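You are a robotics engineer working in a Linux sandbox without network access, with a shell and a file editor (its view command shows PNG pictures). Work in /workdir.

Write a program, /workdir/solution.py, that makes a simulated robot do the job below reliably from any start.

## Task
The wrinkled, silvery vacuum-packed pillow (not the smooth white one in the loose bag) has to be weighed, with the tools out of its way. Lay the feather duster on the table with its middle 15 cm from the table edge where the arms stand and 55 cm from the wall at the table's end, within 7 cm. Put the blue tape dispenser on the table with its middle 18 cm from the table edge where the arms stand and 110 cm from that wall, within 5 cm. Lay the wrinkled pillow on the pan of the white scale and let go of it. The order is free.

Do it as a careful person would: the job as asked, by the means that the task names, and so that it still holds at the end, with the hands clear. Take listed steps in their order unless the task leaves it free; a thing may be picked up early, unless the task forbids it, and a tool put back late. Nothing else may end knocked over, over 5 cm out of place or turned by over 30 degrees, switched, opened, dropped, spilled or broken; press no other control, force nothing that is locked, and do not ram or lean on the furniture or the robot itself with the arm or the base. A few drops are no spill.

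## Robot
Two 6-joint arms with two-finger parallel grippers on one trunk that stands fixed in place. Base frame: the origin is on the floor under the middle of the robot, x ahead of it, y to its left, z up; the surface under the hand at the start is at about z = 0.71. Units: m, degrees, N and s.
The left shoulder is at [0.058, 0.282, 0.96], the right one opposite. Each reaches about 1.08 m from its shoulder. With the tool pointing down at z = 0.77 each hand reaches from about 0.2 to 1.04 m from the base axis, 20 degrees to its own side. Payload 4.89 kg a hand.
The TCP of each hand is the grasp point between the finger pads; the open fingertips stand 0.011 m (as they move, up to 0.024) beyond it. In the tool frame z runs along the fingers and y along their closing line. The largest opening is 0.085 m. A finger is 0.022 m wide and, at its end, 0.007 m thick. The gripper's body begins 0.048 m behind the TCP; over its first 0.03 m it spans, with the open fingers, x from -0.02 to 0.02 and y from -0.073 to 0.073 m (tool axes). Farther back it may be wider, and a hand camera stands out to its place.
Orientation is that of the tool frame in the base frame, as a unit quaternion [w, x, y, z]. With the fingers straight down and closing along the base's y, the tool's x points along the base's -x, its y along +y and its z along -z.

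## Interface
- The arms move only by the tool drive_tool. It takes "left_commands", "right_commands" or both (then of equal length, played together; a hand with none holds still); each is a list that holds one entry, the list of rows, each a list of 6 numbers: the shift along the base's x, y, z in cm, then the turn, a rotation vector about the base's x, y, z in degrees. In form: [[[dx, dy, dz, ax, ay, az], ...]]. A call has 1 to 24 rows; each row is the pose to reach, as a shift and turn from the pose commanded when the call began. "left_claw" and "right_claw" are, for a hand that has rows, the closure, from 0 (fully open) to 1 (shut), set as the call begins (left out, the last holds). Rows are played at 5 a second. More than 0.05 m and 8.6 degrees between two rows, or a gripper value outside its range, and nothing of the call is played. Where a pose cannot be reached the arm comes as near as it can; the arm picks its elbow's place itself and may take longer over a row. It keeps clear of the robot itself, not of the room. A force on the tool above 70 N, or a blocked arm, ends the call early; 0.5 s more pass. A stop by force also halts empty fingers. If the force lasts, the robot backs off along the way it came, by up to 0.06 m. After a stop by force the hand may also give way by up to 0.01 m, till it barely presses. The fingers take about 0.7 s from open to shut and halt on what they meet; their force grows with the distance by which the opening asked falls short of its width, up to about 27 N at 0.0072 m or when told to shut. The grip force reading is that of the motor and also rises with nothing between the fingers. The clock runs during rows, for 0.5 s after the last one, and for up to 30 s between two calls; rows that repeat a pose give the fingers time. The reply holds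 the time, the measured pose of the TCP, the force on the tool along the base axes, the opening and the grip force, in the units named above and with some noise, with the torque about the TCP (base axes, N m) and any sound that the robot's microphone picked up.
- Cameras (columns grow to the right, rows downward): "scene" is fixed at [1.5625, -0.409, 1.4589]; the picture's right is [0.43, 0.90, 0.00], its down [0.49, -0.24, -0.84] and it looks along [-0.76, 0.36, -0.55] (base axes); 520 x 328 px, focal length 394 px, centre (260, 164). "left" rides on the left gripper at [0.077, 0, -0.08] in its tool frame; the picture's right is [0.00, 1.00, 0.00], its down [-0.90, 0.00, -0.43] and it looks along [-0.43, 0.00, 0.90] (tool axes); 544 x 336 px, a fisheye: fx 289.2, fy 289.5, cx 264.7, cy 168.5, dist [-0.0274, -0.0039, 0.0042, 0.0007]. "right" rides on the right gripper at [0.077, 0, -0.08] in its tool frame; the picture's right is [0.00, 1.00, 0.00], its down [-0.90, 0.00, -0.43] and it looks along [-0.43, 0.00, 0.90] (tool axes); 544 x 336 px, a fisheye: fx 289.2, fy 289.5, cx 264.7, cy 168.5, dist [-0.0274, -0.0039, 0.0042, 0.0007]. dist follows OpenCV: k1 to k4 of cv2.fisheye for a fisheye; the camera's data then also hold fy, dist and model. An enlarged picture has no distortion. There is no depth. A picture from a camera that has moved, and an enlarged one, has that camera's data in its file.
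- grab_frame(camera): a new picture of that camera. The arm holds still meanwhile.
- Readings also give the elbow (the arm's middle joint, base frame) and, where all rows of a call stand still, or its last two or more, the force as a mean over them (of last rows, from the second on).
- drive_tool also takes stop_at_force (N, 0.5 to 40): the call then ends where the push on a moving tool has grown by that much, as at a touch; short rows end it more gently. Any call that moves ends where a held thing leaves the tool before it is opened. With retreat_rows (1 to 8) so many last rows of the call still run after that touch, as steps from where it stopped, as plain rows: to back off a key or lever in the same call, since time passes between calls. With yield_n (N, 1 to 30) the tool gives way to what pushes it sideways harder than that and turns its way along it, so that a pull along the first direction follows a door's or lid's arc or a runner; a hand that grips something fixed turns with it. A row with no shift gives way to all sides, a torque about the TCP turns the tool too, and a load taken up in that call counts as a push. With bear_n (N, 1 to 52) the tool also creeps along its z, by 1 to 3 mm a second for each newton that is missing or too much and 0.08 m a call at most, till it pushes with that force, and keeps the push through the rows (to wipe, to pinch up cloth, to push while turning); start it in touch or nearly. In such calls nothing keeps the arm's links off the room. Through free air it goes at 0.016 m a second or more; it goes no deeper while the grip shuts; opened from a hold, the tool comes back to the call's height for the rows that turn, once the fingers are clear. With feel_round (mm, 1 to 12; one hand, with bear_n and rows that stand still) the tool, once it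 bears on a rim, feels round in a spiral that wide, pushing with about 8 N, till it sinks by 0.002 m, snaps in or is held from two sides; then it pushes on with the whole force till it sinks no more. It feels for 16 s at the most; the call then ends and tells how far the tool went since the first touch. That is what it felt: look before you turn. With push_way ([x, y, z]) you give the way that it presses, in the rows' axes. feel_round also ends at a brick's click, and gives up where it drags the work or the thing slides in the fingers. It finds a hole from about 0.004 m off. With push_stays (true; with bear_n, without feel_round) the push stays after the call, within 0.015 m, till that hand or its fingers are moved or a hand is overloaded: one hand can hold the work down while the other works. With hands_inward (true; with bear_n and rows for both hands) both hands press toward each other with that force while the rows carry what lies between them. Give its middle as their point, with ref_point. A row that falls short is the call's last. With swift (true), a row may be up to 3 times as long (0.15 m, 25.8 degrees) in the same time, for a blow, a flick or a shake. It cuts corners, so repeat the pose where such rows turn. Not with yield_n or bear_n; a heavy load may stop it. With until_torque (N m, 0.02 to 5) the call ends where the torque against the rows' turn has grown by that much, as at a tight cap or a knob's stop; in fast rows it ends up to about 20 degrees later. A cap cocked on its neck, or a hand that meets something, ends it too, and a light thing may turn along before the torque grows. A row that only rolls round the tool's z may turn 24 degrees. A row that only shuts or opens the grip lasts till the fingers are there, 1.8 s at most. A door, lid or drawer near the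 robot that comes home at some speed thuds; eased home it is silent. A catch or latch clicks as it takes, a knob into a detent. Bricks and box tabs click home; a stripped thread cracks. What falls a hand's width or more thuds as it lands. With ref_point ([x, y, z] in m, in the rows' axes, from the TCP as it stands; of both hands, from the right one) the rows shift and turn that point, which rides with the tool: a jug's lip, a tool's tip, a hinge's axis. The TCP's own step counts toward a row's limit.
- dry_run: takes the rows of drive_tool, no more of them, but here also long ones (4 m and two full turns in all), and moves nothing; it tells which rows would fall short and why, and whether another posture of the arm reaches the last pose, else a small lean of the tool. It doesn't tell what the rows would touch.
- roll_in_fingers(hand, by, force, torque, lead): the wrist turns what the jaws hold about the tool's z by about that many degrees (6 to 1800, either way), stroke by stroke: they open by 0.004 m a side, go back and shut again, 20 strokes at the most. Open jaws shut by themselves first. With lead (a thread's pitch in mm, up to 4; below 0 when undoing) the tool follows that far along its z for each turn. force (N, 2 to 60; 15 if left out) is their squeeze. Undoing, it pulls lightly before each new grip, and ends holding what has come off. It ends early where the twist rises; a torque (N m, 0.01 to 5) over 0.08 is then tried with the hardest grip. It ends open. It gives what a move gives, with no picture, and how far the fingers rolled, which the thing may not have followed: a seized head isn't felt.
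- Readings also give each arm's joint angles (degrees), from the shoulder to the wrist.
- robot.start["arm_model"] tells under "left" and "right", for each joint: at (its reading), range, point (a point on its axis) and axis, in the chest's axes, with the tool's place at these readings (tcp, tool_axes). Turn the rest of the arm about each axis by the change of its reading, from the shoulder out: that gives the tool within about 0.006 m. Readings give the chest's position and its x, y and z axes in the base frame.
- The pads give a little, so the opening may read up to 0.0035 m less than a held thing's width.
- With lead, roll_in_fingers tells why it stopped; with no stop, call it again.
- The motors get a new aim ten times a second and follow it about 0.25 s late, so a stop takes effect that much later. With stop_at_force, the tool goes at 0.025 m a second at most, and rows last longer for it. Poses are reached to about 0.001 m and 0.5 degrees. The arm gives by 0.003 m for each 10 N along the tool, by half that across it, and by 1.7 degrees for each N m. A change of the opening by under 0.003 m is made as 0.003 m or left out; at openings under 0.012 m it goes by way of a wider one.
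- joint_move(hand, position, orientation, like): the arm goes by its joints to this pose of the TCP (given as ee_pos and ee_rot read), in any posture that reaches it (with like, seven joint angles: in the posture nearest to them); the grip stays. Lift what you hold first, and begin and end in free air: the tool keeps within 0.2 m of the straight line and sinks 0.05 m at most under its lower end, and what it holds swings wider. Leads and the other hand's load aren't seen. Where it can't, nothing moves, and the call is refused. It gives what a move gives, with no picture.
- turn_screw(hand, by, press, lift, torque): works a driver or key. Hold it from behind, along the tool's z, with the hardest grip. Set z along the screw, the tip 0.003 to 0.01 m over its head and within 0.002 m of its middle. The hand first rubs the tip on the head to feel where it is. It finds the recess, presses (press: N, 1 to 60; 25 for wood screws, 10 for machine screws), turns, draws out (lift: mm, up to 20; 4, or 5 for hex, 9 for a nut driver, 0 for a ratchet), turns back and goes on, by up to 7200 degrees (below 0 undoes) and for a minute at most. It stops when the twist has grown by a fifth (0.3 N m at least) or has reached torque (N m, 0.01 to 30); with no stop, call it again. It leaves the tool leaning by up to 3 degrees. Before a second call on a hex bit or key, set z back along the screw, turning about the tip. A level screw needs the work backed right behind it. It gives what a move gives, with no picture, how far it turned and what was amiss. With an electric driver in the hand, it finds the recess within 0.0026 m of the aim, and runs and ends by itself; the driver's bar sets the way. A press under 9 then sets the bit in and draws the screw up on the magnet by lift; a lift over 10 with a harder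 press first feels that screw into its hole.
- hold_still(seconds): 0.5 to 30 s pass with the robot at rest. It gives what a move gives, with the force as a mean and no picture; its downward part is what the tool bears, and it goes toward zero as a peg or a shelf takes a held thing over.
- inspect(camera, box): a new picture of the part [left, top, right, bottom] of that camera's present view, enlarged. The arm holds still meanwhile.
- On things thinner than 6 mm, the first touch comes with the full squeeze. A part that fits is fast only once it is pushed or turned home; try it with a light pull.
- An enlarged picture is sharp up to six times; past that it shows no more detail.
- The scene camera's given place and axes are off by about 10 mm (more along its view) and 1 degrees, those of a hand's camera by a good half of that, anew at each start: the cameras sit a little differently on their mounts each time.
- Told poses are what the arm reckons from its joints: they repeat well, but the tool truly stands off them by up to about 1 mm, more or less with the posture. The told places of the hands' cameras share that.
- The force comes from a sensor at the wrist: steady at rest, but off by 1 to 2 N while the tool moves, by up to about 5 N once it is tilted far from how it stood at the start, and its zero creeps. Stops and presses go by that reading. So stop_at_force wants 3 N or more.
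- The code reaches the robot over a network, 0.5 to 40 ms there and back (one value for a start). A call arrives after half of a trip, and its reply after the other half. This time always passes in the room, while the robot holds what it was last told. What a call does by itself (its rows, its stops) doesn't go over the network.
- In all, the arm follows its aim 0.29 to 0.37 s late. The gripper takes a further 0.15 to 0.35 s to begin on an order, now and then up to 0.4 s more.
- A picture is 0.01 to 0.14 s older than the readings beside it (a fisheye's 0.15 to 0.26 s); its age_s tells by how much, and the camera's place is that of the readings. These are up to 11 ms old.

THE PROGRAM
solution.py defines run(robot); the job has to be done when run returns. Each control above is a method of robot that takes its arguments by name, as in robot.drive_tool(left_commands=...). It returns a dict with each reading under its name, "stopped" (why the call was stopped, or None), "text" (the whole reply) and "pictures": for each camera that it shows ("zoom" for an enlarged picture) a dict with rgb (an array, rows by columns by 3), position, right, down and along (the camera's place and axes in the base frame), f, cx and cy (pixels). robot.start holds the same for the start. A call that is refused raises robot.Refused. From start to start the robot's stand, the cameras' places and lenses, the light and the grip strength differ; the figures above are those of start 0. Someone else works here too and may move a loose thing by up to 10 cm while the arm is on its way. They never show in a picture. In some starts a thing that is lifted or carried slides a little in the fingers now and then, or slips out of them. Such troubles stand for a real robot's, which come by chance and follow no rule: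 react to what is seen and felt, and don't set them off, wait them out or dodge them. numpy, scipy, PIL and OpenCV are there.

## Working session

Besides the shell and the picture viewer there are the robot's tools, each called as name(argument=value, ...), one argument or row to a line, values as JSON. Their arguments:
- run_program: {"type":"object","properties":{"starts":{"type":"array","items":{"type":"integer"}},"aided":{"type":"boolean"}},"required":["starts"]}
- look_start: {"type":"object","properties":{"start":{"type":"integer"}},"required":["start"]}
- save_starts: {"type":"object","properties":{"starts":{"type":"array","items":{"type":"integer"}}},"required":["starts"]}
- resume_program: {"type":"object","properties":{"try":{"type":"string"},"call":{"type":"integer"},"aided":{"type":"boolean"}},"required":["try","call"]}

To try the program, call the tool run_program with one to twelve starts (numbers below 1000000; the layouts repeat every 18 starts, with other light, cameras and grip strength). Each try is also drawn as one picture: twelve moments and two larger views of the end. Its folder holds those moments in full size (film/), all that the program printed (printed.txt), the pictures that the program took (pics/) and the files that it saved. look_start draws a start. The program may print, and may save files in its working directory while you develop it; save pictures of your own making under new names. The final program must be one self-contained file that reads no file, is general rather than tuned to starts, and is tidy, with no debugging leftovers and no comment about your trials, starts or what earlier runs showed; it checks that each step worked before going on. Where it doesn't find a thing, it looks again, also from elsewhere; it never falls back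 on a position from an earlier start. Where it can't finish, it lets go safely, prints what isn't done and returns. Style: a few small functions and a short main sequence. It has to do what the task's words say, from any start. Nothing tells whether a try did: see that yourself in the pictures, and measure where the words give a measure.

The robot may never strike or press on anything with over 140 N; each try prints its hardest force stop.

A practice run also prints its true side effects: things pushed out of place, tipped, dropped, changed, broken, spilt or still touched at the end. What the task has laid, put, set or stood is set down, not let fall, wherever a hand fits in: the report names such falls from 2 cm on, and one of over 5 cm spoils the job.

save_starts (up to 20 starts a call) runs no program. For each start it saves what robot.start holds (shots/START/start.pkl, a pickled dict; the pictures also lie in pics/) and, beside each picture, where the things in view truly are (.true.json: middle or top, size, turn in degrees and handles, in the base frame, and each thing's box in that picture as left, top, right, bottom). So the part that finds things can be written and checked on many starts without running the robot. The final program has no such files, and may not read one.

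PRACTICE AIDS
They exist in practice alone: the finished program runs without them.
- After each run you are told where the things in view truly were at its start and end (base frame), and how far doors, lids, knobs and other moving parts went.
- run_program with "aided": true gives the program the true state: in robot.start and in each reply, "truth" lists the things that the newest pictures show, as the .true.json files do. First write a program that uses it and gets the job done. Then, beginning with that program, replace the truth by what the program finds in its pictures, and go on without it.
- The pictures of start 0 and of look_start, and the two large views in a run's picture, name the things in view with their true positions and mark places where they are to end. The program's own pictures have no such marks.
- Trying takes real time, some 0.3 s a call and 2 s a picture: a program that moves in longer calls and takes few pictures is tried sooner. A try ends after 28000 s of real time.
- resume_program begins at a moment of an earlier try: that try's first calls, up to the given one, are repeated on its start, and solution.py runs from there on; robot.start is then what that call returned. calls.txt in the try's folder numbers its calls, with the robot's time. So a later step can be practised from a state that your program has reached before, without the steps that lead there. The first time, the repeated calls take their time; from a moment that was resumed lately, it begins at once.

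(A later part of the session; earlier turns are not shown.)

```bash
cd /workdir && cat -n w/main.py
```

```text
     1	"""Weigh the vacuum-packed pillow.
     2	
     3	The tape dispenser and the feather duster are carried to their places on the table. Then both hands
     4	press the pillow's ends together till it arches, carry the arch over the scale and let it down on the pan.
     5	Everything is found with the hand cameras. Lengths are in m, angles in degrees, forces in N.
     6	"""
     7	from collections import namedtuple
     8	
     9	import cv2
    10	import numpy as np
    11	from scipy import ndimage
    12	from scipy.spatial.transform import Rotation
    13	
    14	Place = namedtuple("Place", "from_edge from_wall tolerance heading")
    15	Tool = namedtuple("Tool", "name place find has_colour grasp level view_height lift")
    16	Table = namedtuple("Table", "corner inward along")
    17	Thing = namedtuple("Thing", "middle axis cells")
    18	Pillow = namedtuple("Pillow", "middle axis cells ends height")
    19	Grasp = namedtuple("Grasp", "position rotation opening widths")
    20	
    21	# The job. The headings, taken from the way into the table, keep the tools clear of the pillow.
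    22	DUSTER_PLACE = Place(0.15, 0.55, tolerance=0.07, heading=90)
    23	DISPENSER_PLACE = Place(0.18, 1.10, tolerance=0.05, heading=0)
    24	
    25	# The things.
    26	TABLE = 0.71
    27	SCALE_SIZE = (0.22, 0.17, 0.018)
    28	PAN_OFFSET = 0.025              # from the scale's middle to where a load goes, away from the display and button
    29	DISPENSER_HEIGHT = 0.06
    30	HUB_OFFSET = 0.032              # from the dispenser's middle back to its hub
    31	HUB_RADIUS = 0.033              # to the middle of the wall that the hub and the tape roll make
    32	DUSTER_LENGTH = 0.427
    33	PILLOW_THICKNESS = 0.058
    34	ARCH_SPAN = 0.435               # between the hands when the pillow stands as an arch
    35	FREE_SPAN = 0.57                # between the hands when it lies flat and untouched
    36	PILLOW_SKEW = 7                 # between its long sides and the line from its twisted tail to its flat end
    37	
    38	# The robot.
    39	HANDS = ("left", "right")
    40	SIDE = {"left": 1, "right": -1}
    41	OPENING = 0.085
    42	CAMERA = np.array([0.077, 0, -0.08])    # in the tool frame
    43	WRIST = np.array([0, 0, -0.242])        # in the tool frame
    44	WRIST_LINKS = (0.134, 0.1)              # from the forearm's end: inward, then on to the wrist
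    45	REACH = 0.805                           # of the forearm's end, from the arm's base
    46	WALL_GAP = 0.095                        # that the forearm's end keeps, with its housing
    47	CLEAR = 0.95                            # a height of the TCP that clears everything on the table
    48	
    49	CELL = 0.002                            # side of a cell in the maps of the table
    50	SIGHT_ERROR = 0.025                     # what a place seen by a hand camera may be off by
    51	ATTEMPTS = 6
    52	AHEAD, UP = np.array([1.0, 0.0]), np.array([0.0, 0.0, 1.0])
    53	
    54	
    55	class Unfinished(Exception):
    56	    """A step that cannot be carried out."""
    57	
    58	
    59	# ---------------------------------------------------------------- pictures to maps
    60	
    61	def unit(v):
    62	    return v / np.linalg.norm(v)
    63	
    64	
    65	def across(v):
    66	    """The level vector a quarter turn to the left of v."""
    67	    return np.array([-v[1], v[0]])
    68	
    69	
    70	def turned(v, angle):
    71	    return np.cos(np.radians(angle)) * v + np.sin(np.radians(angle)) * across(v)
    72	
    73	
    74	def blur(image, sigma):
    75	    return cv2.GaussianBlur(image, (0, 0), sigma)
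    76	
    77	
    78	def grid(middle, half_x, half_y):
    79	    """The places (x, y) of a map's cells."""
    80	    xs, ys = (c + np.arange(-h, h, CELL) for c, h in zip(middle, (half_x, half_y)))
    81	    return np.stack(np.meshgrid(xs, ys, indexing="ij"), -1)
    82	
    83	
    84	def sample(pic, image, places, z):
    85	    """The image's values at these places of the level z, and which of the places are in free view."""
    86	    d = np.dstack([places, np.broadcast_to(z, places.shape[:2])]) - pic["position"]
    87	    x, y, depth = d @ pic["right"], d @ pic["down"], d @ pic["along"]
    88	    if "dist" in pic:
    89	        radius = np.hypot(x, y) + 1e-9
    90	        angle = np.arctan2(radius, depth)
    91	        gain = angle * np.polyval([*pic["dist"][::-1], 1], angle ** 2) / radius
    92	    else:
    93	        gain = 1 / np.maximum(depth, 1e-6)
    94	    x, y = gain * x, gain * y
    95	    u, v = pic["cx"] + pic["f"] * x, pic["cy"] + pic.get("fy", pic["f"]) * y
    96	    seen = (u > 1) & (v > 1) & (u < image.shape[1] - 2) & (v < image.shape[0] - 2)
    97	    if "dist" in pic:
    98	        seen &= (np.hypot(x, y) < 0.98) & ((y < 0.18) | (abs(x) < 0.26))    # lens rim and open fingers
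    99	    return cv2.remap(image, u.astype("f4"), v.astype("f4"), cv2.INTER_LINEAR), seen
   100	
   101	
   102	def colours(pic):
   103	    """The picture scaled so that the grey table is 1 in every channel."""
   104	    rgb = blur(pic["rgb"].astype("f4"), 0.7)
   105	    grey = (np.ptp(rgb, axis=2) < 0.3 * rgb.max(2)) & (rgb.min(2) > 50)
   106	    return rgb / np.median(rgb[grey] if grey.any() else rgb + 1, axis=0)
   107	
   108	
   109	def detail(pic):
   110	    """The picture's fine texture, at even contrast."""
   111	    light = np.log(pic["rgb"].astype("f4").mean(2) + 10)
   112	    fine = blur(light, 0.7) - blur(light, 3)
   113	    return fine / np.sqrt(blur(fine ** 2, 3) + 1e-4)
   114	
   115	
   116	def likeness(a, b):
   117	    """Local correlation of two texture maps."""
   118	    return blur(a * b, 3) / np.sqrt(blur(a * a, 3) * blur(b * b, 3) + 1e-3)
   119	
   120	
   121	def height_map(pics, places):
   122	    """Height over the table at each place, from the level at which the pictures agree; nan where unknown."""
   123	    textures, levels = [detail(p) for p in pics], np.arange(-0.024, 0.125, 0.004)
   124	    scores = []
   125	    for level in levels:
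   126	        maps, seen = zip(*(sample(p, t, places, TABLE + level) for p, t in zip(pics, textures)))
   127	        agreement = np.mean([likeness(maps[i - 1], maps[i]) for i in range(len(maps))], axis=0)
   128	        scores.append(agreement * np.all(seen, axis=0))
   129	    heights = ndimage.median_filter(levels[np.argmax(scores, axis=0)], 5)
   130	    known = np.max(scores, axis=0) > 0.5
   131	    if known.sum() < 1000:
   132	        return np.full(known.shape, np.nan)
   133	    basis = np.dstack([places, np.ones(known.shape)])
   134	    level = np.percentile(heights[known], 25)
   135	    for margin in (0.015, 0.008, 0.006):
   136	        bare = known & (abs(heights - level) < margin)
   137	        level = basis @ np.linalg.lstsq(basis[bare], heights[bare], rcond=None)[0]
   138	    return np.where(known, heights - level, np.nan)
   139	
   140	
   141	def patches(mask, least_area, most_area):
   142	    """The connected parts of a map's mask, holes filled, whose area lies in this range; largest first."""
   143	    labels, _ = ndimage.label(ndimage.binary_fill_holes(mask))
   144	    areas = np.bincount(labels.ravel()) * CELL ** 2
   145	    return [labels == i for i in np.argsort(-areas) if i and least_area < areas[i] < most_area]
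   146	
   147	
   148	def bounds(values, percent):
   149	    """The least and the greatest value, with this many percent left out on either side."""
   150	    return np.percentile(values, [percent, 100 - percent])
   151	
   152	
   153	def long_axis(points):
   154	    return np.linalg.eigh(np.cov(points.T))[1][:, 1]
   155	
   156	
   157	# ---------------------------------------------------------------- finding things
   158	
   159	def is_grey(view):
   160	    return (np.ptp(view, axis=-1) < 0.25) & (view.min(-1) > 0.45)
   161	
   162	
   163	def is_teal(view):
   164	    red, green, blue = np.moveaxis(view, -1, 0)
   165	    return (red < 0.7 * green) & (blue > 0.9 * green) & (blue < 1.35 * green) & (green > 0.2)
   166	
   167	
   168	def is_dark(view):
   169	    return view[..., 1] < 0.4
   170	
   171	
   172	def straight_border(pic, middle, normals):
   173	    """The sharpest straight border near middle that has the table on its +normal side: a point on it."""
   174	    image, best = colours(pic), (0.15, None)
   175	    offsets, spots = np.arange(-0.2, 0.2, CELL), np.arange(-0.25, 0.25, 0.005)
   176	    for normal in normals:
   177	        places = middle + offsets[:, None, None] * normal + spots[None, :, None] * across(normal)
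   178	        view, seen = sample(pic, image, places, TABLE)
   179	        outside, inside = view[:-6], view[6:]
   180	        on_table = seen[:-6] & seen[6:] & is_grey(inside)
   181	        step = np.median(abs(inside - outside).sum(2) * on_table, axis=1)
   182	        step = ndimage.gaussian_filter1d(step, 2)
   183	        if step.max() > best[0]:
   184	            best = step.max(), middle + offsets[step.argmax() + 3] * normal
   185	    return best[1]
   186	
   187	
   188	def find_table(left_pic, right_pic):
   189	    """The corner where the near edge meets the wall, with the directions into the table and along the edge."""
   190	    normals = [turned(AHEAD, angle) for angle in range(-10, 11)]
   191	    left, right = (straight_border(pic, pic["position"][:2] - 0.1, normals) for pic in (left_pic, right_pic))
   192	    if left is None or right is None:
   193	        return None
   194	    along = unit(right - left)
   195	    wall = straight_border(left_pic, left + 0.15 * across(along) - 0.45 * along, [along])
   196	    return None if wall is None else Table(left + ((wall - left) @ along) * along, across(along), along)
   197	
   198	
   199	def find_dispenser(pic):
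   200	    """The dispenser, lying on its side; the axis points from the round hub to the nose."""
   201	    places = grid(pic["position"][:2], 0.45, 0.55)
   202	    view, seen = sample(pic, colours(pic), places, DISPENSER.level)
   203	    teal = seen & is_teal(view)
   204	    for body in patches(ndimage.binary_closing(teal, iterations=2), 0.003, 0.014):
   205	        depth = ndimage.distance_transform_edt(body) * CELL
   206	        hub = places[depth > depth.max() - CELL].mean(0)
   207	        nose = places[body & (np.linalg.norm(places - hub, axis=2) > 0.05)]
   208	        if len(nose) > 50:
   209	            axis = unit(nose.mean(0) - hub)
   210	            return Thing(hub + HUB_OFFSET * axis, axis, places[body & teal])
   211	    return None
   212	
   213	
   214	def find_duster(pic):
   215	    """The duster by its dark, reddish feathers, which taper toward the handle; the axis points that way."""
   216	    places = grid(pic["position"][:2] + [0.1, 0], 0.45, 0.55)
   217	    view, seen = sample(pic, colours(pic), places, DUSTER.level)
   218	    for feathers in patches(ndimage.binary_opening(seen & is_dark(view)), 0.009, 0.03):
   219	        points, tint = places[feathers], view[feathers]
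   220	        axis, centre = long_axis(points), points.mean(0)
   221	        lengthwise = (points - centre) @ axis
   222	        if np.mean(lengthwise ** 3) < 0:
   223	            axis, lengthwise = -axis, -lengthwise
   224	        reddish = np.mean(tint[:, 0] > 1.6 * tint[:, 1])
   225	        around = ndimage.binary_dilation(feathers, iterations=8) & ~ndimage.binary_dilation(feathers, iterations=4)
   226	        on_table = np.mean((seen & is_grey(view))[around]) > 0.65
   227	        if on_table and 0.17 < np.ptp(lengthwise) < 0.36 and 0.05 < reddish < 0.8:
   228	            return Thing(centre + axis * (np.percentile(lengthwise, 0.5) + DUSTER_LENGTH / 2), axis, points)
   229	    return None
   230	
   231	
   232	def find_scale(pic):
   233	    """The empty scale, a smooth white oblong; the axis points away from its display and black button."""
   234	    places = grid(pic["position"][:2], 0.45, 0.55)
   235	    view, seen = sample(pic, colours(pic), places, TABLE + SCALE_SIZE[2])
   236	    light = np.log(view.mean(2) + 0.1)
   237	    smooth = seen & (light > 0.15) & (ndimage.gaussian_gradient_magnitude(light, 1) < 0.025)
   238	    for plate in patches(ndimage.binary_opening(smooth, iterations=2), 0.02, 0.045):
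   239	        middle, sides, angle = cv2.minAreaRect(places[plate].astype("f4"))
   240	        if np.allclose(sorted(sides)[::-1], np.array(SCALE_SIZE[:2]) - 0.01, atol=0.018):
   241	            middle, axis = np.array(middle), turned(AHEAD, angle + 90 * (sides[1] > sides[0]))
   242	            face = np.all(abs((places - middle) @ np.c_[axis, across(axis)]) < np.array(SCALE_SIZE[:2]) / 2 - 0.01, 2)
   243	            button = places[face][blur(light, 1.5)[face].argmin()]
   244	            return Thing(middle, axis * np.copysign(1, (middle - button) @ axis), places[plate])
   245	    return None
   246	
   247	
   248	def find_pillow(pics, near):
   249	    """The pillow as a flat slab in the height map. Its axis points left and runs through the middles of its ends."""
   250	    places = grid(near, 0.3, 0.5)
   251	    heights = height_map(pics, places)
   252	    raised = ndimage.binary_fill_holes(ndimage.binary_closing(heights > 0.035, iterations=2))
   253	    for slab in patches(ndimage.binary_opening(raised, iterations=15), 0.07, 0.18):
   254	        slab = ndimage.binary_dilation(slab, iterations=6) & raised
   255	        points, height = places[slab][::7], np.nanpercentile(heights[slab], 70)
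   256	        sides = min((turned(AHEAD, angle) for angle in range(180)), key=lambda a: np.ptp(bounds(points @ across(a), 2)))
   257	        middle, axis = points.mean(0), turned(sides, -PILLOW_SKEW)
   258	        right, left = bounds((points - middle)[abs((points - middle) @ across(axis)) < 0.05] @ axis, 0.5)
   259	        if 0.43 < left - right < 0.57 and height < 0.1:
   260	            return Pillow(middle, axis, points, {"left": left, "right": right}, height)
   261	    return None
   262	
   263	
   264	# ---------------------------------------------------------------- moving
   265	
   266	def stance(heading, pitch):
   267	    """The tool pointing down with its camera behind it, the fingers tipped by pitch toward the level heading."""
   268	    heading, cos, sin = np.append(heading, 0), np.cos(np.radians(pitch)), np.sin(np.radians(pitch))
   269	    x, z = -cos * heading - sin * UP, sin * heading - cos * UP
   270	    return Rotation.from_matrix(np.column_stack([x, np.cross(z, x), z]))
   271	
   272	
   273	def carried(pose, start, end, turn):
   274	    """The pose after the place start has gone to end and turned about the upright."""
   275	    spin = Rotation.from_euler("z", turn, degrees=True)
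   276	    return spin.apply(pose[0] - [*start, 0]) + [*end, 0], spin * pose[1]
   277	
   278	
   279	def angle_to_line(axis, line):
   280	    """The smaller turn that lays axis along the line."""
   281	    return (np.degrees(np.arctan2(across(axis) @ line, axis @ line)) + 90) % 180 - 90
< truncated lines 283-351 >
...= {hand: CLEAR - self.pose(hand)[0][2] for hand in HANDS}
   351	        if max(low.values()) > 0.02:
   352	            self.shift({hand: by * UP for hand, by in low.items() if by > 0.02})
   353	        if not any(self.move({**self.rest, **goals}, opening=OPENING) for _ in range(2)):
   354	            raise Unfinished("an arm cannot get to where it is needed")
   355	
   356	    def hover(self, goals, height, opening=OPENING):
   357	        """Brings the empty hands down from above to this height over their goals."""
   358	        self.travel({hand: (np.append(spot[:2], CLEAR), rotation) for hand, (spot, rotation) in goals.items()})
   359	        self.move({hand: (spot + height * UP, rotation) for hand, (spot, rotation) in goals.items()}, opening=opening)
   360	        self.wait()
   361	
   362	    def descend(self, goals):
   363	        """Lowers the hands gently to their goals. False if one meets something too early."""
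   364	        self.move(goals, step=0.01, touch=5)
   365	        return all(self.pose(hand)[0][2] < position[2] + 0.01 for hand, (position, _) in goals.items())
   366	
   367	    def grip(self, hand, opening):
   368	        """Sets the fingers and returns the width at which they come to rest."""
   369	        self.shift({hand: np.zeros(3)}, opening=opening)
   370	        self.wait(1.5)
   371	        return self.width(hand)
   372	
   373	    def wait(self, seconds=0.8):
   374	        self.state = self.robot.hold_still(seconds=seconds)
   375	
   376	    def forces(self):
   377	        self.wait()
   378	        return {hand: np.array(self.state[hand + "_force"]) for hand in HANDS}
   379	
   380	    def picture(self, camera):
   381	        return self.robot.grab_frame(camera=camera)["pictures"][camera]
   382	
   383	    def look(self, spot, height, back=0.0):
   384	        """A picture of a place on the table from this height, from as nearly above it as a hand gets, less back."""
   385	        hand = "left" if spot[1] > 0 else "right"
   386	
   387	        def pose_from(distance):
   388	            rotation = stance(AHEAD, np.degrees(np.arctan2(distance, height)) - 14)
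   389	            eye = [spot[0] - distance, min(spot[1], self.base["left"][1] - 0.05), TABLE + height]
   390	            return eye - rotation.apply(CAMERA), rotation
   391	
   392	        distance = next((d for d in np.arange(0, 0.5, 0.01) if self.reaches(hand, *pose_from(d))), 0.5)
   393	        self.travel({hand: pose_from(distance + back)})
   394	        self.wait()
   395	        return self.picture(hand)
   396	
   397	
   398	# ---------------------------------------------------------------- looking round
   399	
   400	def place_on(table, from_edge, from_wall):
   401	    return table.corner + from_edge * table.inward + from_wall * table.along
   402	
   403	
   404	def measure_table(arms):
   405	    """Finds the table's near edge and the wall from over the edge."""
   406	    for shift, pitch in ((0, -15), (-0.08, -8), (0.08, -22)):
   407	        arms.travel({hand: (arms.rest[hand][0] + [shift, 0, 0], stance(AHEAD, pitch)) for hand in HANDS})
   408	        arms.wait()
   409	        table = find_table(*(arms.picture(hand) for hand in HANDS))
   410	        if table:
   411	            return table
   412	    raise Unfinished("the table's edge and the wall are not found")
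   413	
   414	
   415	def search(table, find_at, last_seen):
   416	    """What find_at(spot) finds where the thing was last seen, or else anywhere over the table."""
   417	    spots = [place_on(table, x, y) for y in (0.7, 0.3, 1.05) for x in (0.7, 0.42, 0.15)]
   418	    if last_seen is not None:
   419	        spots = sorted(spots + [last_seen], key=lambda spot: np.linalg.norm(spot - last_seen))
   420	    for spot in spots:
   421	        thing = find_at(spot)
   422	        if thing:
   423	            return thing
   424	    raise Unfinished("it is not found")
   425	
   426	
   427	def locate_tool(arms, tool, spot):
   428	    """Looks for the tool at this spot, then again from above it till two looks agree."""
   429	    thing = tool.find(arms.look(spot, 0.48))
   430	    for _ in range(3):
   431	        closer = thing and tool.find(arms.look(thing.cells.mean(0), tool.view_height))
   432	        if not closer or np.linalg.norm(closer.middle - thing.middle) < 0.02:
   433	            return closer
   434	        thing = closer
   435	    return thing
   436	
   437	
   438	def locate_pillow(arms, spot):
   439	    """Finds the pillow in three views of this spot, and again in views of the pillow if it lay off to a side."""
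   440	    for _ in range(2):
   441	        pillow = find_pillow([arms.look(spot, 0.45, back) for back in (0.08, 0.04, 0)], spot)
   442	        if not pillow or np.linalg.norm(pillow.middle - spot) < 0.06:
   443	            break
   444	        spot = pillow.middle
   445	    return pillow
   446	
   447	
   448	# ---------------------------------------------------------------- the tools
   449	
   450	def dispenser_grasp(arms, hand, dispenser, misses):
   451	    """One finger in the hub and one on the tape roll, on the side away from the brake; a little aside after a miss."""
   452	    axis = dispenser.axis
   453	    aside = 0.009 * turned(axis, (0, 180, 90, -90)[misses % 4]) * (misses > 0)
   454	    spot = dispenser.middle - HUB_OFFSET * axis - HUB_RADIUS * across(axis) + aside
   455	    position = np.append(spot, TABLE + DISPENSER_HEIGHT - 0.006)
   456	    rotation = arms.leaned(hand, position, stance(axis * np.copysign(1, axis[0]), 0), (10, 15))
   457	    if rotation is None:
   458	        raise Unfinished("it lies out of reach")
   459	    return Grasp(position, rotation, 0.048, (0.008, 0.024))
   460	
   461	
   462	def duster_grasp(arms, hand, duster, misses):
   463	    """Across the feathers, as near the middle as the arm reaches; at another part of them after a miss."""
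   464	    for offset in np.roll([0.03, 0.06, 0.09, 0.12], -misses):
   465	        position = np.append(duster.middle - offset * duster.axis, TABLE + 0.03)
   466	        rotation = arms.leaned(hand, position, stance(duster.axis * np.copysign(1, duster.axis[0]), 0), (25, 30))
   467	        if rotation is not None:
   468	            return Grasp(position, rotation, OPENING, (0.018, 0.07))
   469	    raise Unfinished("it lies out of reach")
   470	
   471	
   472	DISPENSER = Tool("the tape dispenser", DISPENSER_PLACE, find_dispenser, is_teal, dispenser_grasp,
   473	                 level=TABLE + 0.07, view_height=0.32, lift=0.025)
   474	DUSTER = Tool("the feather duster", DUSTER_PLACE, find_duster, is_dark, duster_grasp,
   475	              level=TABLE + 0.02, view_height=0.45, lift=0.1)
   476	
   477	
   478	def still_there(pic, tool, thing):
   479	    """Whether the picture shows the tool's colour where the tool was found."""
   480	    view, seen = sample(pic, colours(pic), thing.cells[None], tool.level)
   481	    return seen.sum() > 50 and tool.has_colour(view)[seen].mean() > 0.6
   482	
   483	
   484	def carry_tool(arms, hand, tool, thing, grasp, goal, line):
   485	    """Takes the tool to the goal and lays it along the line, unless it has been moved. False if the grasp misses."""
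   486	    pose, (narrowest, widest) = {hand: (grasp.position, grasp.rotation)}, grasp.widths
   487	    arms.hover(pose, 0.1, grasp.opening)
   488	    if not still_there(arms.picture(hand), tool, thing):
   489	        return True
   490	    if not arms.descend(pose):
   491	        return False
   492	    try:
   493	        held = narrowest < arms.grip(hand, 0) < widest
   494	        if held and arms.shift({hand: tool.lift * UP}, step=0.02):
   495	            arms.move({hand: carried(arms.pose(hand), thing.middle, goal, angle_to_line(thing.axis, line))}, step=0.03)
   496	        return held
   497	    finally:
   498	        set_down(arms, hand, grasp.opening)
   499	
   500	
   501	def set_down(arms, hand, opening):
   502	    """Lowers what the hand holds, if anything, till it rests, and lets go."""
   503	    arms.wait()
   504	    if arms.width(hand) > 0.004:
   505	        arms.shift({hand: (TABLE + 0.025 - arms.pose(hand)[0][2]) * UP}, step=0.01, touch=7)
   506	    arms.grip(hand, opening)
   507	
   508	
   509	def put_away(arms, tool, last_seen=None):
   510	    """Brings the tool to its place, till a look confirms it. Returns where it first lay."""
   511	    goal, line = place_on(arms.table, *tool.place[:2]), turned(arms.table.inward, tool.place.heading)
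   512	    sightings, misses = [], 0
   513	    for attempt in range(ATTEMPTS + 1):
   514	        thing = search(arms.table, lambda spot: locate_tool(arms, tool, spot), last_seen)
   515	        sightings.append(thing.middle)
   516	        if np.linalg.norm(thing.middle - goal) < tool.place.tolerance - SIGHT_ERROR:
   517	            return sightings[0]
   518	        if attempt < ATTEMPTS:
   519	            hand = "left" if thing.middle[1] + goal[1] > 0 else "right"
   520	            if not carry_tool(arms, hand, tool, thing, tool.grasp(arms, hand, thing, misses), goal, line):
   521	                misses += 1
   522	            last_seen = arms.pose(hand)[0][:2]
   523	    raise Unfinished("it could not be brought to its place")
   524	
   525	
   526	# ---------------------------------------------------------------- the pillow
   527	
   528	def cradle_pose(arms, hand, pillow):
   529	    """Open fingers on the table just beyond one end, their tips leaning in under the pillow's rounded edge."""
   530	    spot = pillow.middle + pillow.axis * (pillow.ends[hand] + SIDE[hand] * 0.03)
   531	    rotation = arms.leaned(hand, np.append(spot, TABLE + 0.025), stance(SIDE[hand] * pillow.axis, -40), (50, 30))
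   532	    if rotation is None:
   533	        raise Unfinished("it lies out of reach")
   534	    tips = rotation.apply([[x, y, 0.011] for x in (-0.011, 0.011) for y in (-0.05, 0.05)])
   535	    return np.append(spot, TABLE + 0.004 - tips[:, 2].min()), rotation
   536	
   537	
   538	def unmoved(before, now, pillow):
   539	    """Whether two pictures of the fixed camera show the same wrinkles on the pillow."""
   540	    core = pillow.middle + 0.6 * (pillow.cells - pillow.middle)
   541	    same, seen = sample(now, likeness(detail(before), detail(now)), core[None], TABLE + pillow.height)
   542	    return not seen.any() or np.mean(same[seen] > 0.7) > 0.25
   543	
   544	
   545	def between_hands(arms):
   546	    return (arms.pose("left")[0] + arms.pose("right")[0]) / 2
   547	
   548	
   549	def set_span(arms, span, hands, **options):
   550	    """Moves these hands evenly inward or outward till the two stand this far apart. False if they are stopped."""
   551	    gap = (arms.pose("right")[0] - arms.pose("left")[0]) * [1, 1, 0]
   552	    return arms.shift({hand: SIDE[hand] * (gap - span * unit(gap)) / len(hands) for hand in hands}, **options)
   553	
   554	
   555	def holds_pillow(arms, empty):
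   556	    """Whether the pillow pushes both hands apart."""
   557	    inward, forces = unit(arms.pose("right")[0] - arms.pose("left")[0]), arms.forces()
   558	    return min((empty["left"] - forces["left"]) @ inward, (forces["right"] - empty["right"]) @ inward) > 3
   559	
   560	
   561	def carry_arch(arms, empty, goal, turn):
   562	    """Lifts the arched pillow, takes it to the goal in stages while it is held, and lowers it again."""
   563	    start = between_hands(arms)
   564	    arms.shift({hand: 0.06 * UP for hand in HANDS}, step=0.01)
   565	    lifted = {hand: arms.pose(hand) for hand in HANDS}
   566	    for part in (1 / 3, 2 / 3, 1):
   567	        stage = start[:2] + part * (goal - start[:2])
   568	        if holds_pillow(arms, empty):
   569	            arms.move({hand: carried(lifted[hand], start[:2], stage, part * turn) for hand in HANDS}, step=0.02)
   570	    if holds_pillow(arms, empty):
   571	        arms.shift({hand: (start[2] + 0.012 - between_hands(arms)[2]) * UP for hand in HANDS}, step=0.008)
   572	
   573	
   574	def carry_pillow(arms, pillow, goal, line):
   575	    """Presses the pillow into an arch, carries it to the goal and lets it flatten, unless it has been moved."""
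   576	    before = arms.picture("scene")
   577	    poses = {hand: cradle_pose(arms, hand, pillow) for hand in HANDS}
   578	    arms.hover(poses, 0.08)
   579	    empty = arms.forces()
   580	    if not (unmoved(before, arms.picture("scene"), pillow) and arms.descend(poses)
   581	            and unmoved(before, arms.picture("scene"), pillow)):
   582	        return
   583	    try:
   584	        set_span(arms, ARCH_SPAN, HANDS, step=0.005, touch=25)
   585	        if holds_pillow(arms, empty):
   586	            carry_arch(arms, empty, goal, angle_to_line(pillow.axis, line))
   587	    finally:
   588	        for hands in (HANDS, ["right"], ["left"]):
   589	            if set_span(arms, FREE_SPAN, hands, step=0.003):
   590	                break
   591	
   592	
   593	def weigh_pillow(arms, scale_spot):
   594	    """Lays the pillow on the pan, till a look shows it there, raised by the scale's height."""
   595	    scale, last_seen = search(arms.table, lambda spot: find_scale(arms.look(spot, 0.4)), scale_spot), None
   596	    for attempt in range(ATTEMPTS + 1):
   597	        pillow = search(arms.table, lambda spot: locate_pillow(arms, spot), last_seen)
   598	        pan = scale.middle + PAN_OFFSET * scale.axis
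   599	        if np.linalg.norm(pillow.middle - pan) < 0.035 and pillow.height > PILLOW_THICKNESS + SCALE_SIZE[2] / 2:
   600	            return
   601	        if attempt < ATTEMPTS:
   602	            carry_pillow(arms, pillow, pan, arms.table.along)
   603	            last_seen = between_hands(arms)[:2]
   604	            scale = find_scale(arms.look(scale.middle, 0.4)) or scale
   605	    raise Unfinished("it could not be laid on the pan")
   606	
   607	
   608	# ---------------------------------------------------------------- the job
   609	
   610	def do(arms, name, step, *arguments):
   611	    """Runs one step of the job and returns its result, or None after telling why it isn't done."""
   612	    try:
   613	        return step(arms, *arguments)
   614	    except (Unfinished, arms.robot.Refused) as reason:
   615	        print(f"Not done: {name}: {reason}.")
   616	        return None
   617	
   618	
   619	def run(robot):
   620	    arms = Arms(robot)
   621	    arms.table = do(arms, "the whole job", measure_table)
   622	    if arms.table:
   623	        scale_spot = do(arms, DISPENSER.name, put_away, DISPENSER)
   624	        do(arms, DUSTER.name, put_away, DUSTER)
   625	        do(arms, "the pillow", weigh_pillow, scale_spot)
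   626	        for tool in (DISPENSER, DUSTER):    # both must still be in their places at the end
   627	            do(arms, tool.name, put_away, tool, place_on(arms.table, *tool.place[:2]))
   628	    do(arms, "clearing the hands", Arms.travel, {})
```

```bash
cd /workdir && cat w/t11.py; cat w/dbg.py; cat w/fault.py; ls runs | tail -30
```

```text
import sys; sys.path.insert(0,'w')
from main import *; from off import *; from cache import OFF
from multiprocessing import Pool
np.set_printoptions(precision=3,suppress=True,linewidth=200)
def one(f):
    p=load(f)
    if not 1.12<p['position'][2]<1.2: return None
    off=np.array(OFF[int(f.split('start')[1].split('/')[0])%18]); d=find_duster(p)
    return d and (f[5:],d.middle-off,d.axis,d.cells.mean(0)-off,np.ptp(d.cells@d.axis))
F=[f for f in sorted(glob.glob('runs/01[3457]*/pics/*.png')) if 'scene' not in f and '/000_' not in f]
with Pool(2) as p: R=[r for r in p.map(one,F,20) if r]
a=[r for r in R if np.linalg.norm(r[3]-[0.885,0.37])<0.05]; b=[r for r in R if np.linalg.norm(r[3]-[0.385,-0.04])<0.06]
print(len(F),len(R),len(a),len(b),'wrong way',sum(r[2][0]<0 for r in a),sum(r[2][1]<0 for r in b))
print('start err pct',np.percentile([np.linalg.norm(r[1]-[0.98,0.386]) for r in a],[25,50,75,90]))
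for r in R:
    if not any(r is x for x in a+b): print(r[0][4:],r[3].round(2),round(r[4],2),end='; ')


_log=open('log.txt','w'); np.set_printoptions(precision=3,suppress=True,linewidth=200)
def _p(*a): _log.write(' '.join(str(x) for x in a)+'\n'); _log.flush()
def _fmt(r):
    if isinstance(r,tuple) and hasattr(r,'_fields'): return ' '.join(f'{k}={np.round(list(v.values()) if isinstance(v,dict) else v,3)}' for k,v in r._asdict().items() if k not in('cells','rotation'))
    return r
def _wrap(n):
    f=globals()[n]
    def g(*a,**k):
        r=f(*a,**k); _p(n,_fmt(r)); return r
    globals()[n]=g
for _n in 'find_table find_dispenser find_duster find_scale find_pillow still_there unmoved holds_pillow'.split(): _wrap(_n)
DISPENSER=DISPENSER._replace(find=find_dispenser); DUSTER=DUSTER._replace(find=find_duster)
_mv=Arms.move
def _move(s,goals,**k):
    r=_mv(s,goals,**k); L=s.state
    if not r or min(g[0][2] for g in goals.values())<0.86:
        _p('  t',L['clock'],r,*[f"{h[0]} {np.array(L[h+'_ee_pos'])} F{L[h+'_force']} w{L[h+'_grip_width']}" for h in goals],(L['stopped'] or '')[15:70], '' if r or L['stopped'] else [g[0] for g in goals.values()])
    return r
Arms.move=_move

# ---- fault harness (development only)
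import os,re
_k=int(re.search(r'start(\d+)',os.getcwd()).group(1)); _rng=np.random.default_rng(_k); _n={}
_ct=carry_tool
def carry_tool(arms,hand,tool,thing,grasp,goal,line):
    n=_n[tool.name]=_n.get(tool.name,0)+1
    if tool is DUSTER and n==1:
        d=np.array([[0.0,0.04],[0.05,0.03],[-0.09,0.03],[0.07,-0.02]][_k%4]); _p('MOVE duster',d)
        return _ct(arms,hand,tool,thing,grasp,thing.middle+d,thing.axis)
    if n==1+(tool is DUSTER):
        d=turned(AHEAD,_rng.uniform(0,360))*_rng.uniform(0.015,0.08); _p('STALE',tool.name,d)
        thing=thing._replace(middle=thing.middle+d,cells=thing.cells+d); grasp=tool.grasp(arms,hand,thing,0)
    r=_ct(arms,hand,tool,thing,grasp,goal,line); _p('carry_tool',r); return r
_cp=carry_pillow
def carry_pillow(arms,pillow,goal,line):
    if 'p' in _n: return _cp(arms,pillow,goal,line)
    _n['p']=1; d=np.array([[0.0,0.09],[0.0,-0.1],[-0.05,0.08],[0.04,0.08]][_k%4]); t=_rng.uniform(-8,8)
    _p('MOVE pillow',d,round(t))
    # reach the displaced place with the leans that it needs
    there=pillow._replace(middle=pillow.middle+d,axis=turned(pillow.axis,t)); cp=cradle_pose
    def pose(arms,hand,pl):
        p,r=cp(arms,hand,there); return carried((p,r),there.middle,pl.middle,-t) if hand=='left' else cp(arms,hand,pl)
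    globals()['cradle_pose']=pose; _cp(arms,pillow,there.middle,there.axis); globals()['cradle_pose']=cp
010_start6
011_start2
012_start2
013_start100
013_start101
013_start102
013_start103
013_start104
013_start105
013_start106
013_start107
014_start108
014_start109
014_start110
014_start111
014_start112
014_start113
014_start114
014_start115
015_start118
015_start119
015_start120
015_start121
015_start122
015_start123
016_start121
017_start124
017_start125
017_start126
017_start127
```

```bash
cd /workdir && sed -n 282,352p w/main.py; time OMP_NUM_THREADS=1 python w/t11.py
```

```text
class Arms:
    """Both arms, with their newest readings and the table that they work at."""

    def __init__(self, robot):
        self.robot, self.state, self.table = robot, robot.start, None
        chest, model = np.array(robot.start["chest position"]), robot.start["arm_model"]
        self.base = {hand: chest + model[hand]["point"][0] for hand in HANDS}
        self.rest = {hand: (self.base[hand] * [1, y, 1] + [0.38, 0, 0.14], stance(AHEAD, 0))
                     for hand, y in zip(HANDS, (0.7, 1.0))}

    def pose(self, hand):
        w, x, y, z = self.state[hand + "_ee_rot"]
        return np.array(self.state[hand + "_ee_pos"]), Rotation.from_quat([x, y, z, w])

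    def width(self, hand):
        return self.state[hand + "_grip_width"]

    def forearm_end(self, hand, position, rotation):
        wrist, (inward, onward) = position + rotation.apply(WRIST), WRIST_LINKS
        way = (wrist - self.base[hand])[:2]
        swing = np.degrees(np.arcsin(min(inward / np.linalg.norm(way), 1)))
        leftward = np.append(turned(unit(way), 90 + SIDE[hand] * swing), 0)
        return wrist - onward * unit(np.cross(rotation.apply(UP), leftward)) + SIDE[hand] * inward * leftward

    def reaches(self, hand, position, rotation):
        """Whether the arm gets to this pose and stays off the wall."""
        end = self.forearm_end(hand, position, rotation)
        off_wall = (end[:2] - self.table.corner) @ self.table.along > WALL_GAP
        return off_wall and np.linalg.norm(end - self.base[hand]) < REACH

    def leaned(self, hand, position, rotation, limits):
        """The rotation, leaned about the tool's x and y just enough to come down on the position; None if too much."""
        leans = [(x, y) for x in np.linspace(-1, 1, 21) for y in np.linspace(-1, 1, 21)]
        for lean in sorted(leans, key=np.linalg.norm):
            trial = rotation * Rotation.from_euler("XY", np.multiply(lean, limits), degrees=True)
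            if all(self.reaches(hand, np.append(position[:2], z), trial) for z in (position[2], CLEAR)):
                return trial
        return None

    def move(self, goals, step=0.04, opening=None, touch=None):
        """Takes the hands straight to their goals (position, rotation). False if they are stopped on the way."""
        while True:
            ways = {}
            for hand, (position, rotation) in goals.items():
                here, facing = self.pose(hand)
                ways[hand] = np.r_[100 * (position - here), (rotation * facing.inv()).as_rotvec(degrees=True)]
            rows = 1 + int(max(max(np.linalg.norm(way[:3]) / (100 * step), np.linalg.norm(way[3:]) / 7)
                               for way in ways.values()))
            call = {"stop_at_force": touch} if touch else {}
            for hand, way in ways.items():
                call[hand + "_commands"] = [[(way * (i + 1) / rows).tolist() for i in range(min(rows, 24))]]
                if opening is not None:
                    call[hand + "_claw"] = 1 - opening / OPENING
            self.state = self.robot.drive_tool(**call)
            left_over = max(np.linalg.norm(goals[hand][0] - self.pose(hand)[0]) for hand in goals)
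            if self.state["stopped"] or left_over > max(rows - 24, 0) * step + 0.015:
                return False
            if rows <= 24:
                return True

    def shift(self, shifts, **options):
        goals = {hand: (self.pose(hand)[0] + by, self.pose(hand)[1]) for hand, by in shifts.items()}
        return self.move(goals, **options)

    def travel(self, goals):
        """Takes the empty hands over everything to their goals; a hand without one goes to rest."""
        low = {hand: CLEAR - self.pose(hand)[0][2] for hand in HANDS}
        if max(low.values()) > 0.02:
            self.shift({hand: by * UP for hand, by in low.items() if by > 0.02})
824 266 111 116 wrong way 0 0
start err pct [0.006 0.008 0.013 0.036]
start100/pics/082_right.png [ 1.16 -0.34] 0.3; start102/pics/082_right.png [ 1.18 -0.34] 0.32; start105/pics/078_right.png [ 1.16 -0.36] 0.19; start107/pics/078_right.png [ 1.16 -0.37] 0.21; start111/pics/088_right.png [ 1.19 -0.37] 0.2; start118/pics/087_left.png [0.49 0.05] 0.29; start118/pics/090_left.png [0.49 0.05] 0.3; start119/pics/087_left.png [0.58 0.13] 0.28; start119/pics/090_left.png [0.58 0.13] 0.28; start119/pics/128_left.png [ 1.17 -0.33] 0.36; start119/pics/161_left.png [ 1.17 -0.31] 0.22; start121/pics/087_left.png [0.76 0.28] 0.28; start121/pics/091_left.png [0.76 0.28] 0.29; start121/pics/126_right.png [ 1.17 -0.34] 0.36; start121/pics/162_right.png [ 1.17 -0.34] 0.3; start121/pics/172_right.png [ 1.17 -0.36] 0.23; start122/pics/086_left.png [0.79 0.28] 0.28; start122/pics/090_left.png [0.79 0.28] 0.28; start123/pics/101_left.png [0.84 0.35] 0.28; start123/pics/104_left.png [0.84 0.35] 0.29; start125/pics/251_left.png [0.93 0.4 ] 0.28; start125/pics/254_left.png [0.93 0.4 ] 0.29; start126/pics/083_left.png [0.8  0.41] 0.28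; start126/pics/087_left.png [0.83 0.41] 0.22; start126/pics/090_left.png [0.79 0.4 ] 0.28; start126/pics/094_left.png [0.76 0.4 ] 0.18; start126/pics/097_right.png [0.81 0.4 ] 0.28; start126/pics/101_right.png [0.78 0.39] 0.2; start126/pics/122_right.png [0.81 0.4 ] 0.28; start126/pics/125_right.png [0.82 0.4 ] 0.28; start126/pics/128_right.png [0.82 0.4 ] 0.28; start126/pics/159_left.png [0.8  0.41] 0.28; start126/pics/162_left.png [0.8  0.41] 0.28; start126/pics/165_left.png [0.8  0.41] 0.28; start126/pics/217_left.png [0.76 0.4 ] 0.18; start126/pics/220_right.png [0.77 0.39] 0.2; start126/pics/223_left.png [0.8 0.4] 0.28; start126/pics/233_right.png [0.81 0.4 ] 0.28; start126/pics/237_left.png [0.83 0.41] 0.22; 
real	0m36.945s
user	1m6.037s
sys	0m5.840s
```

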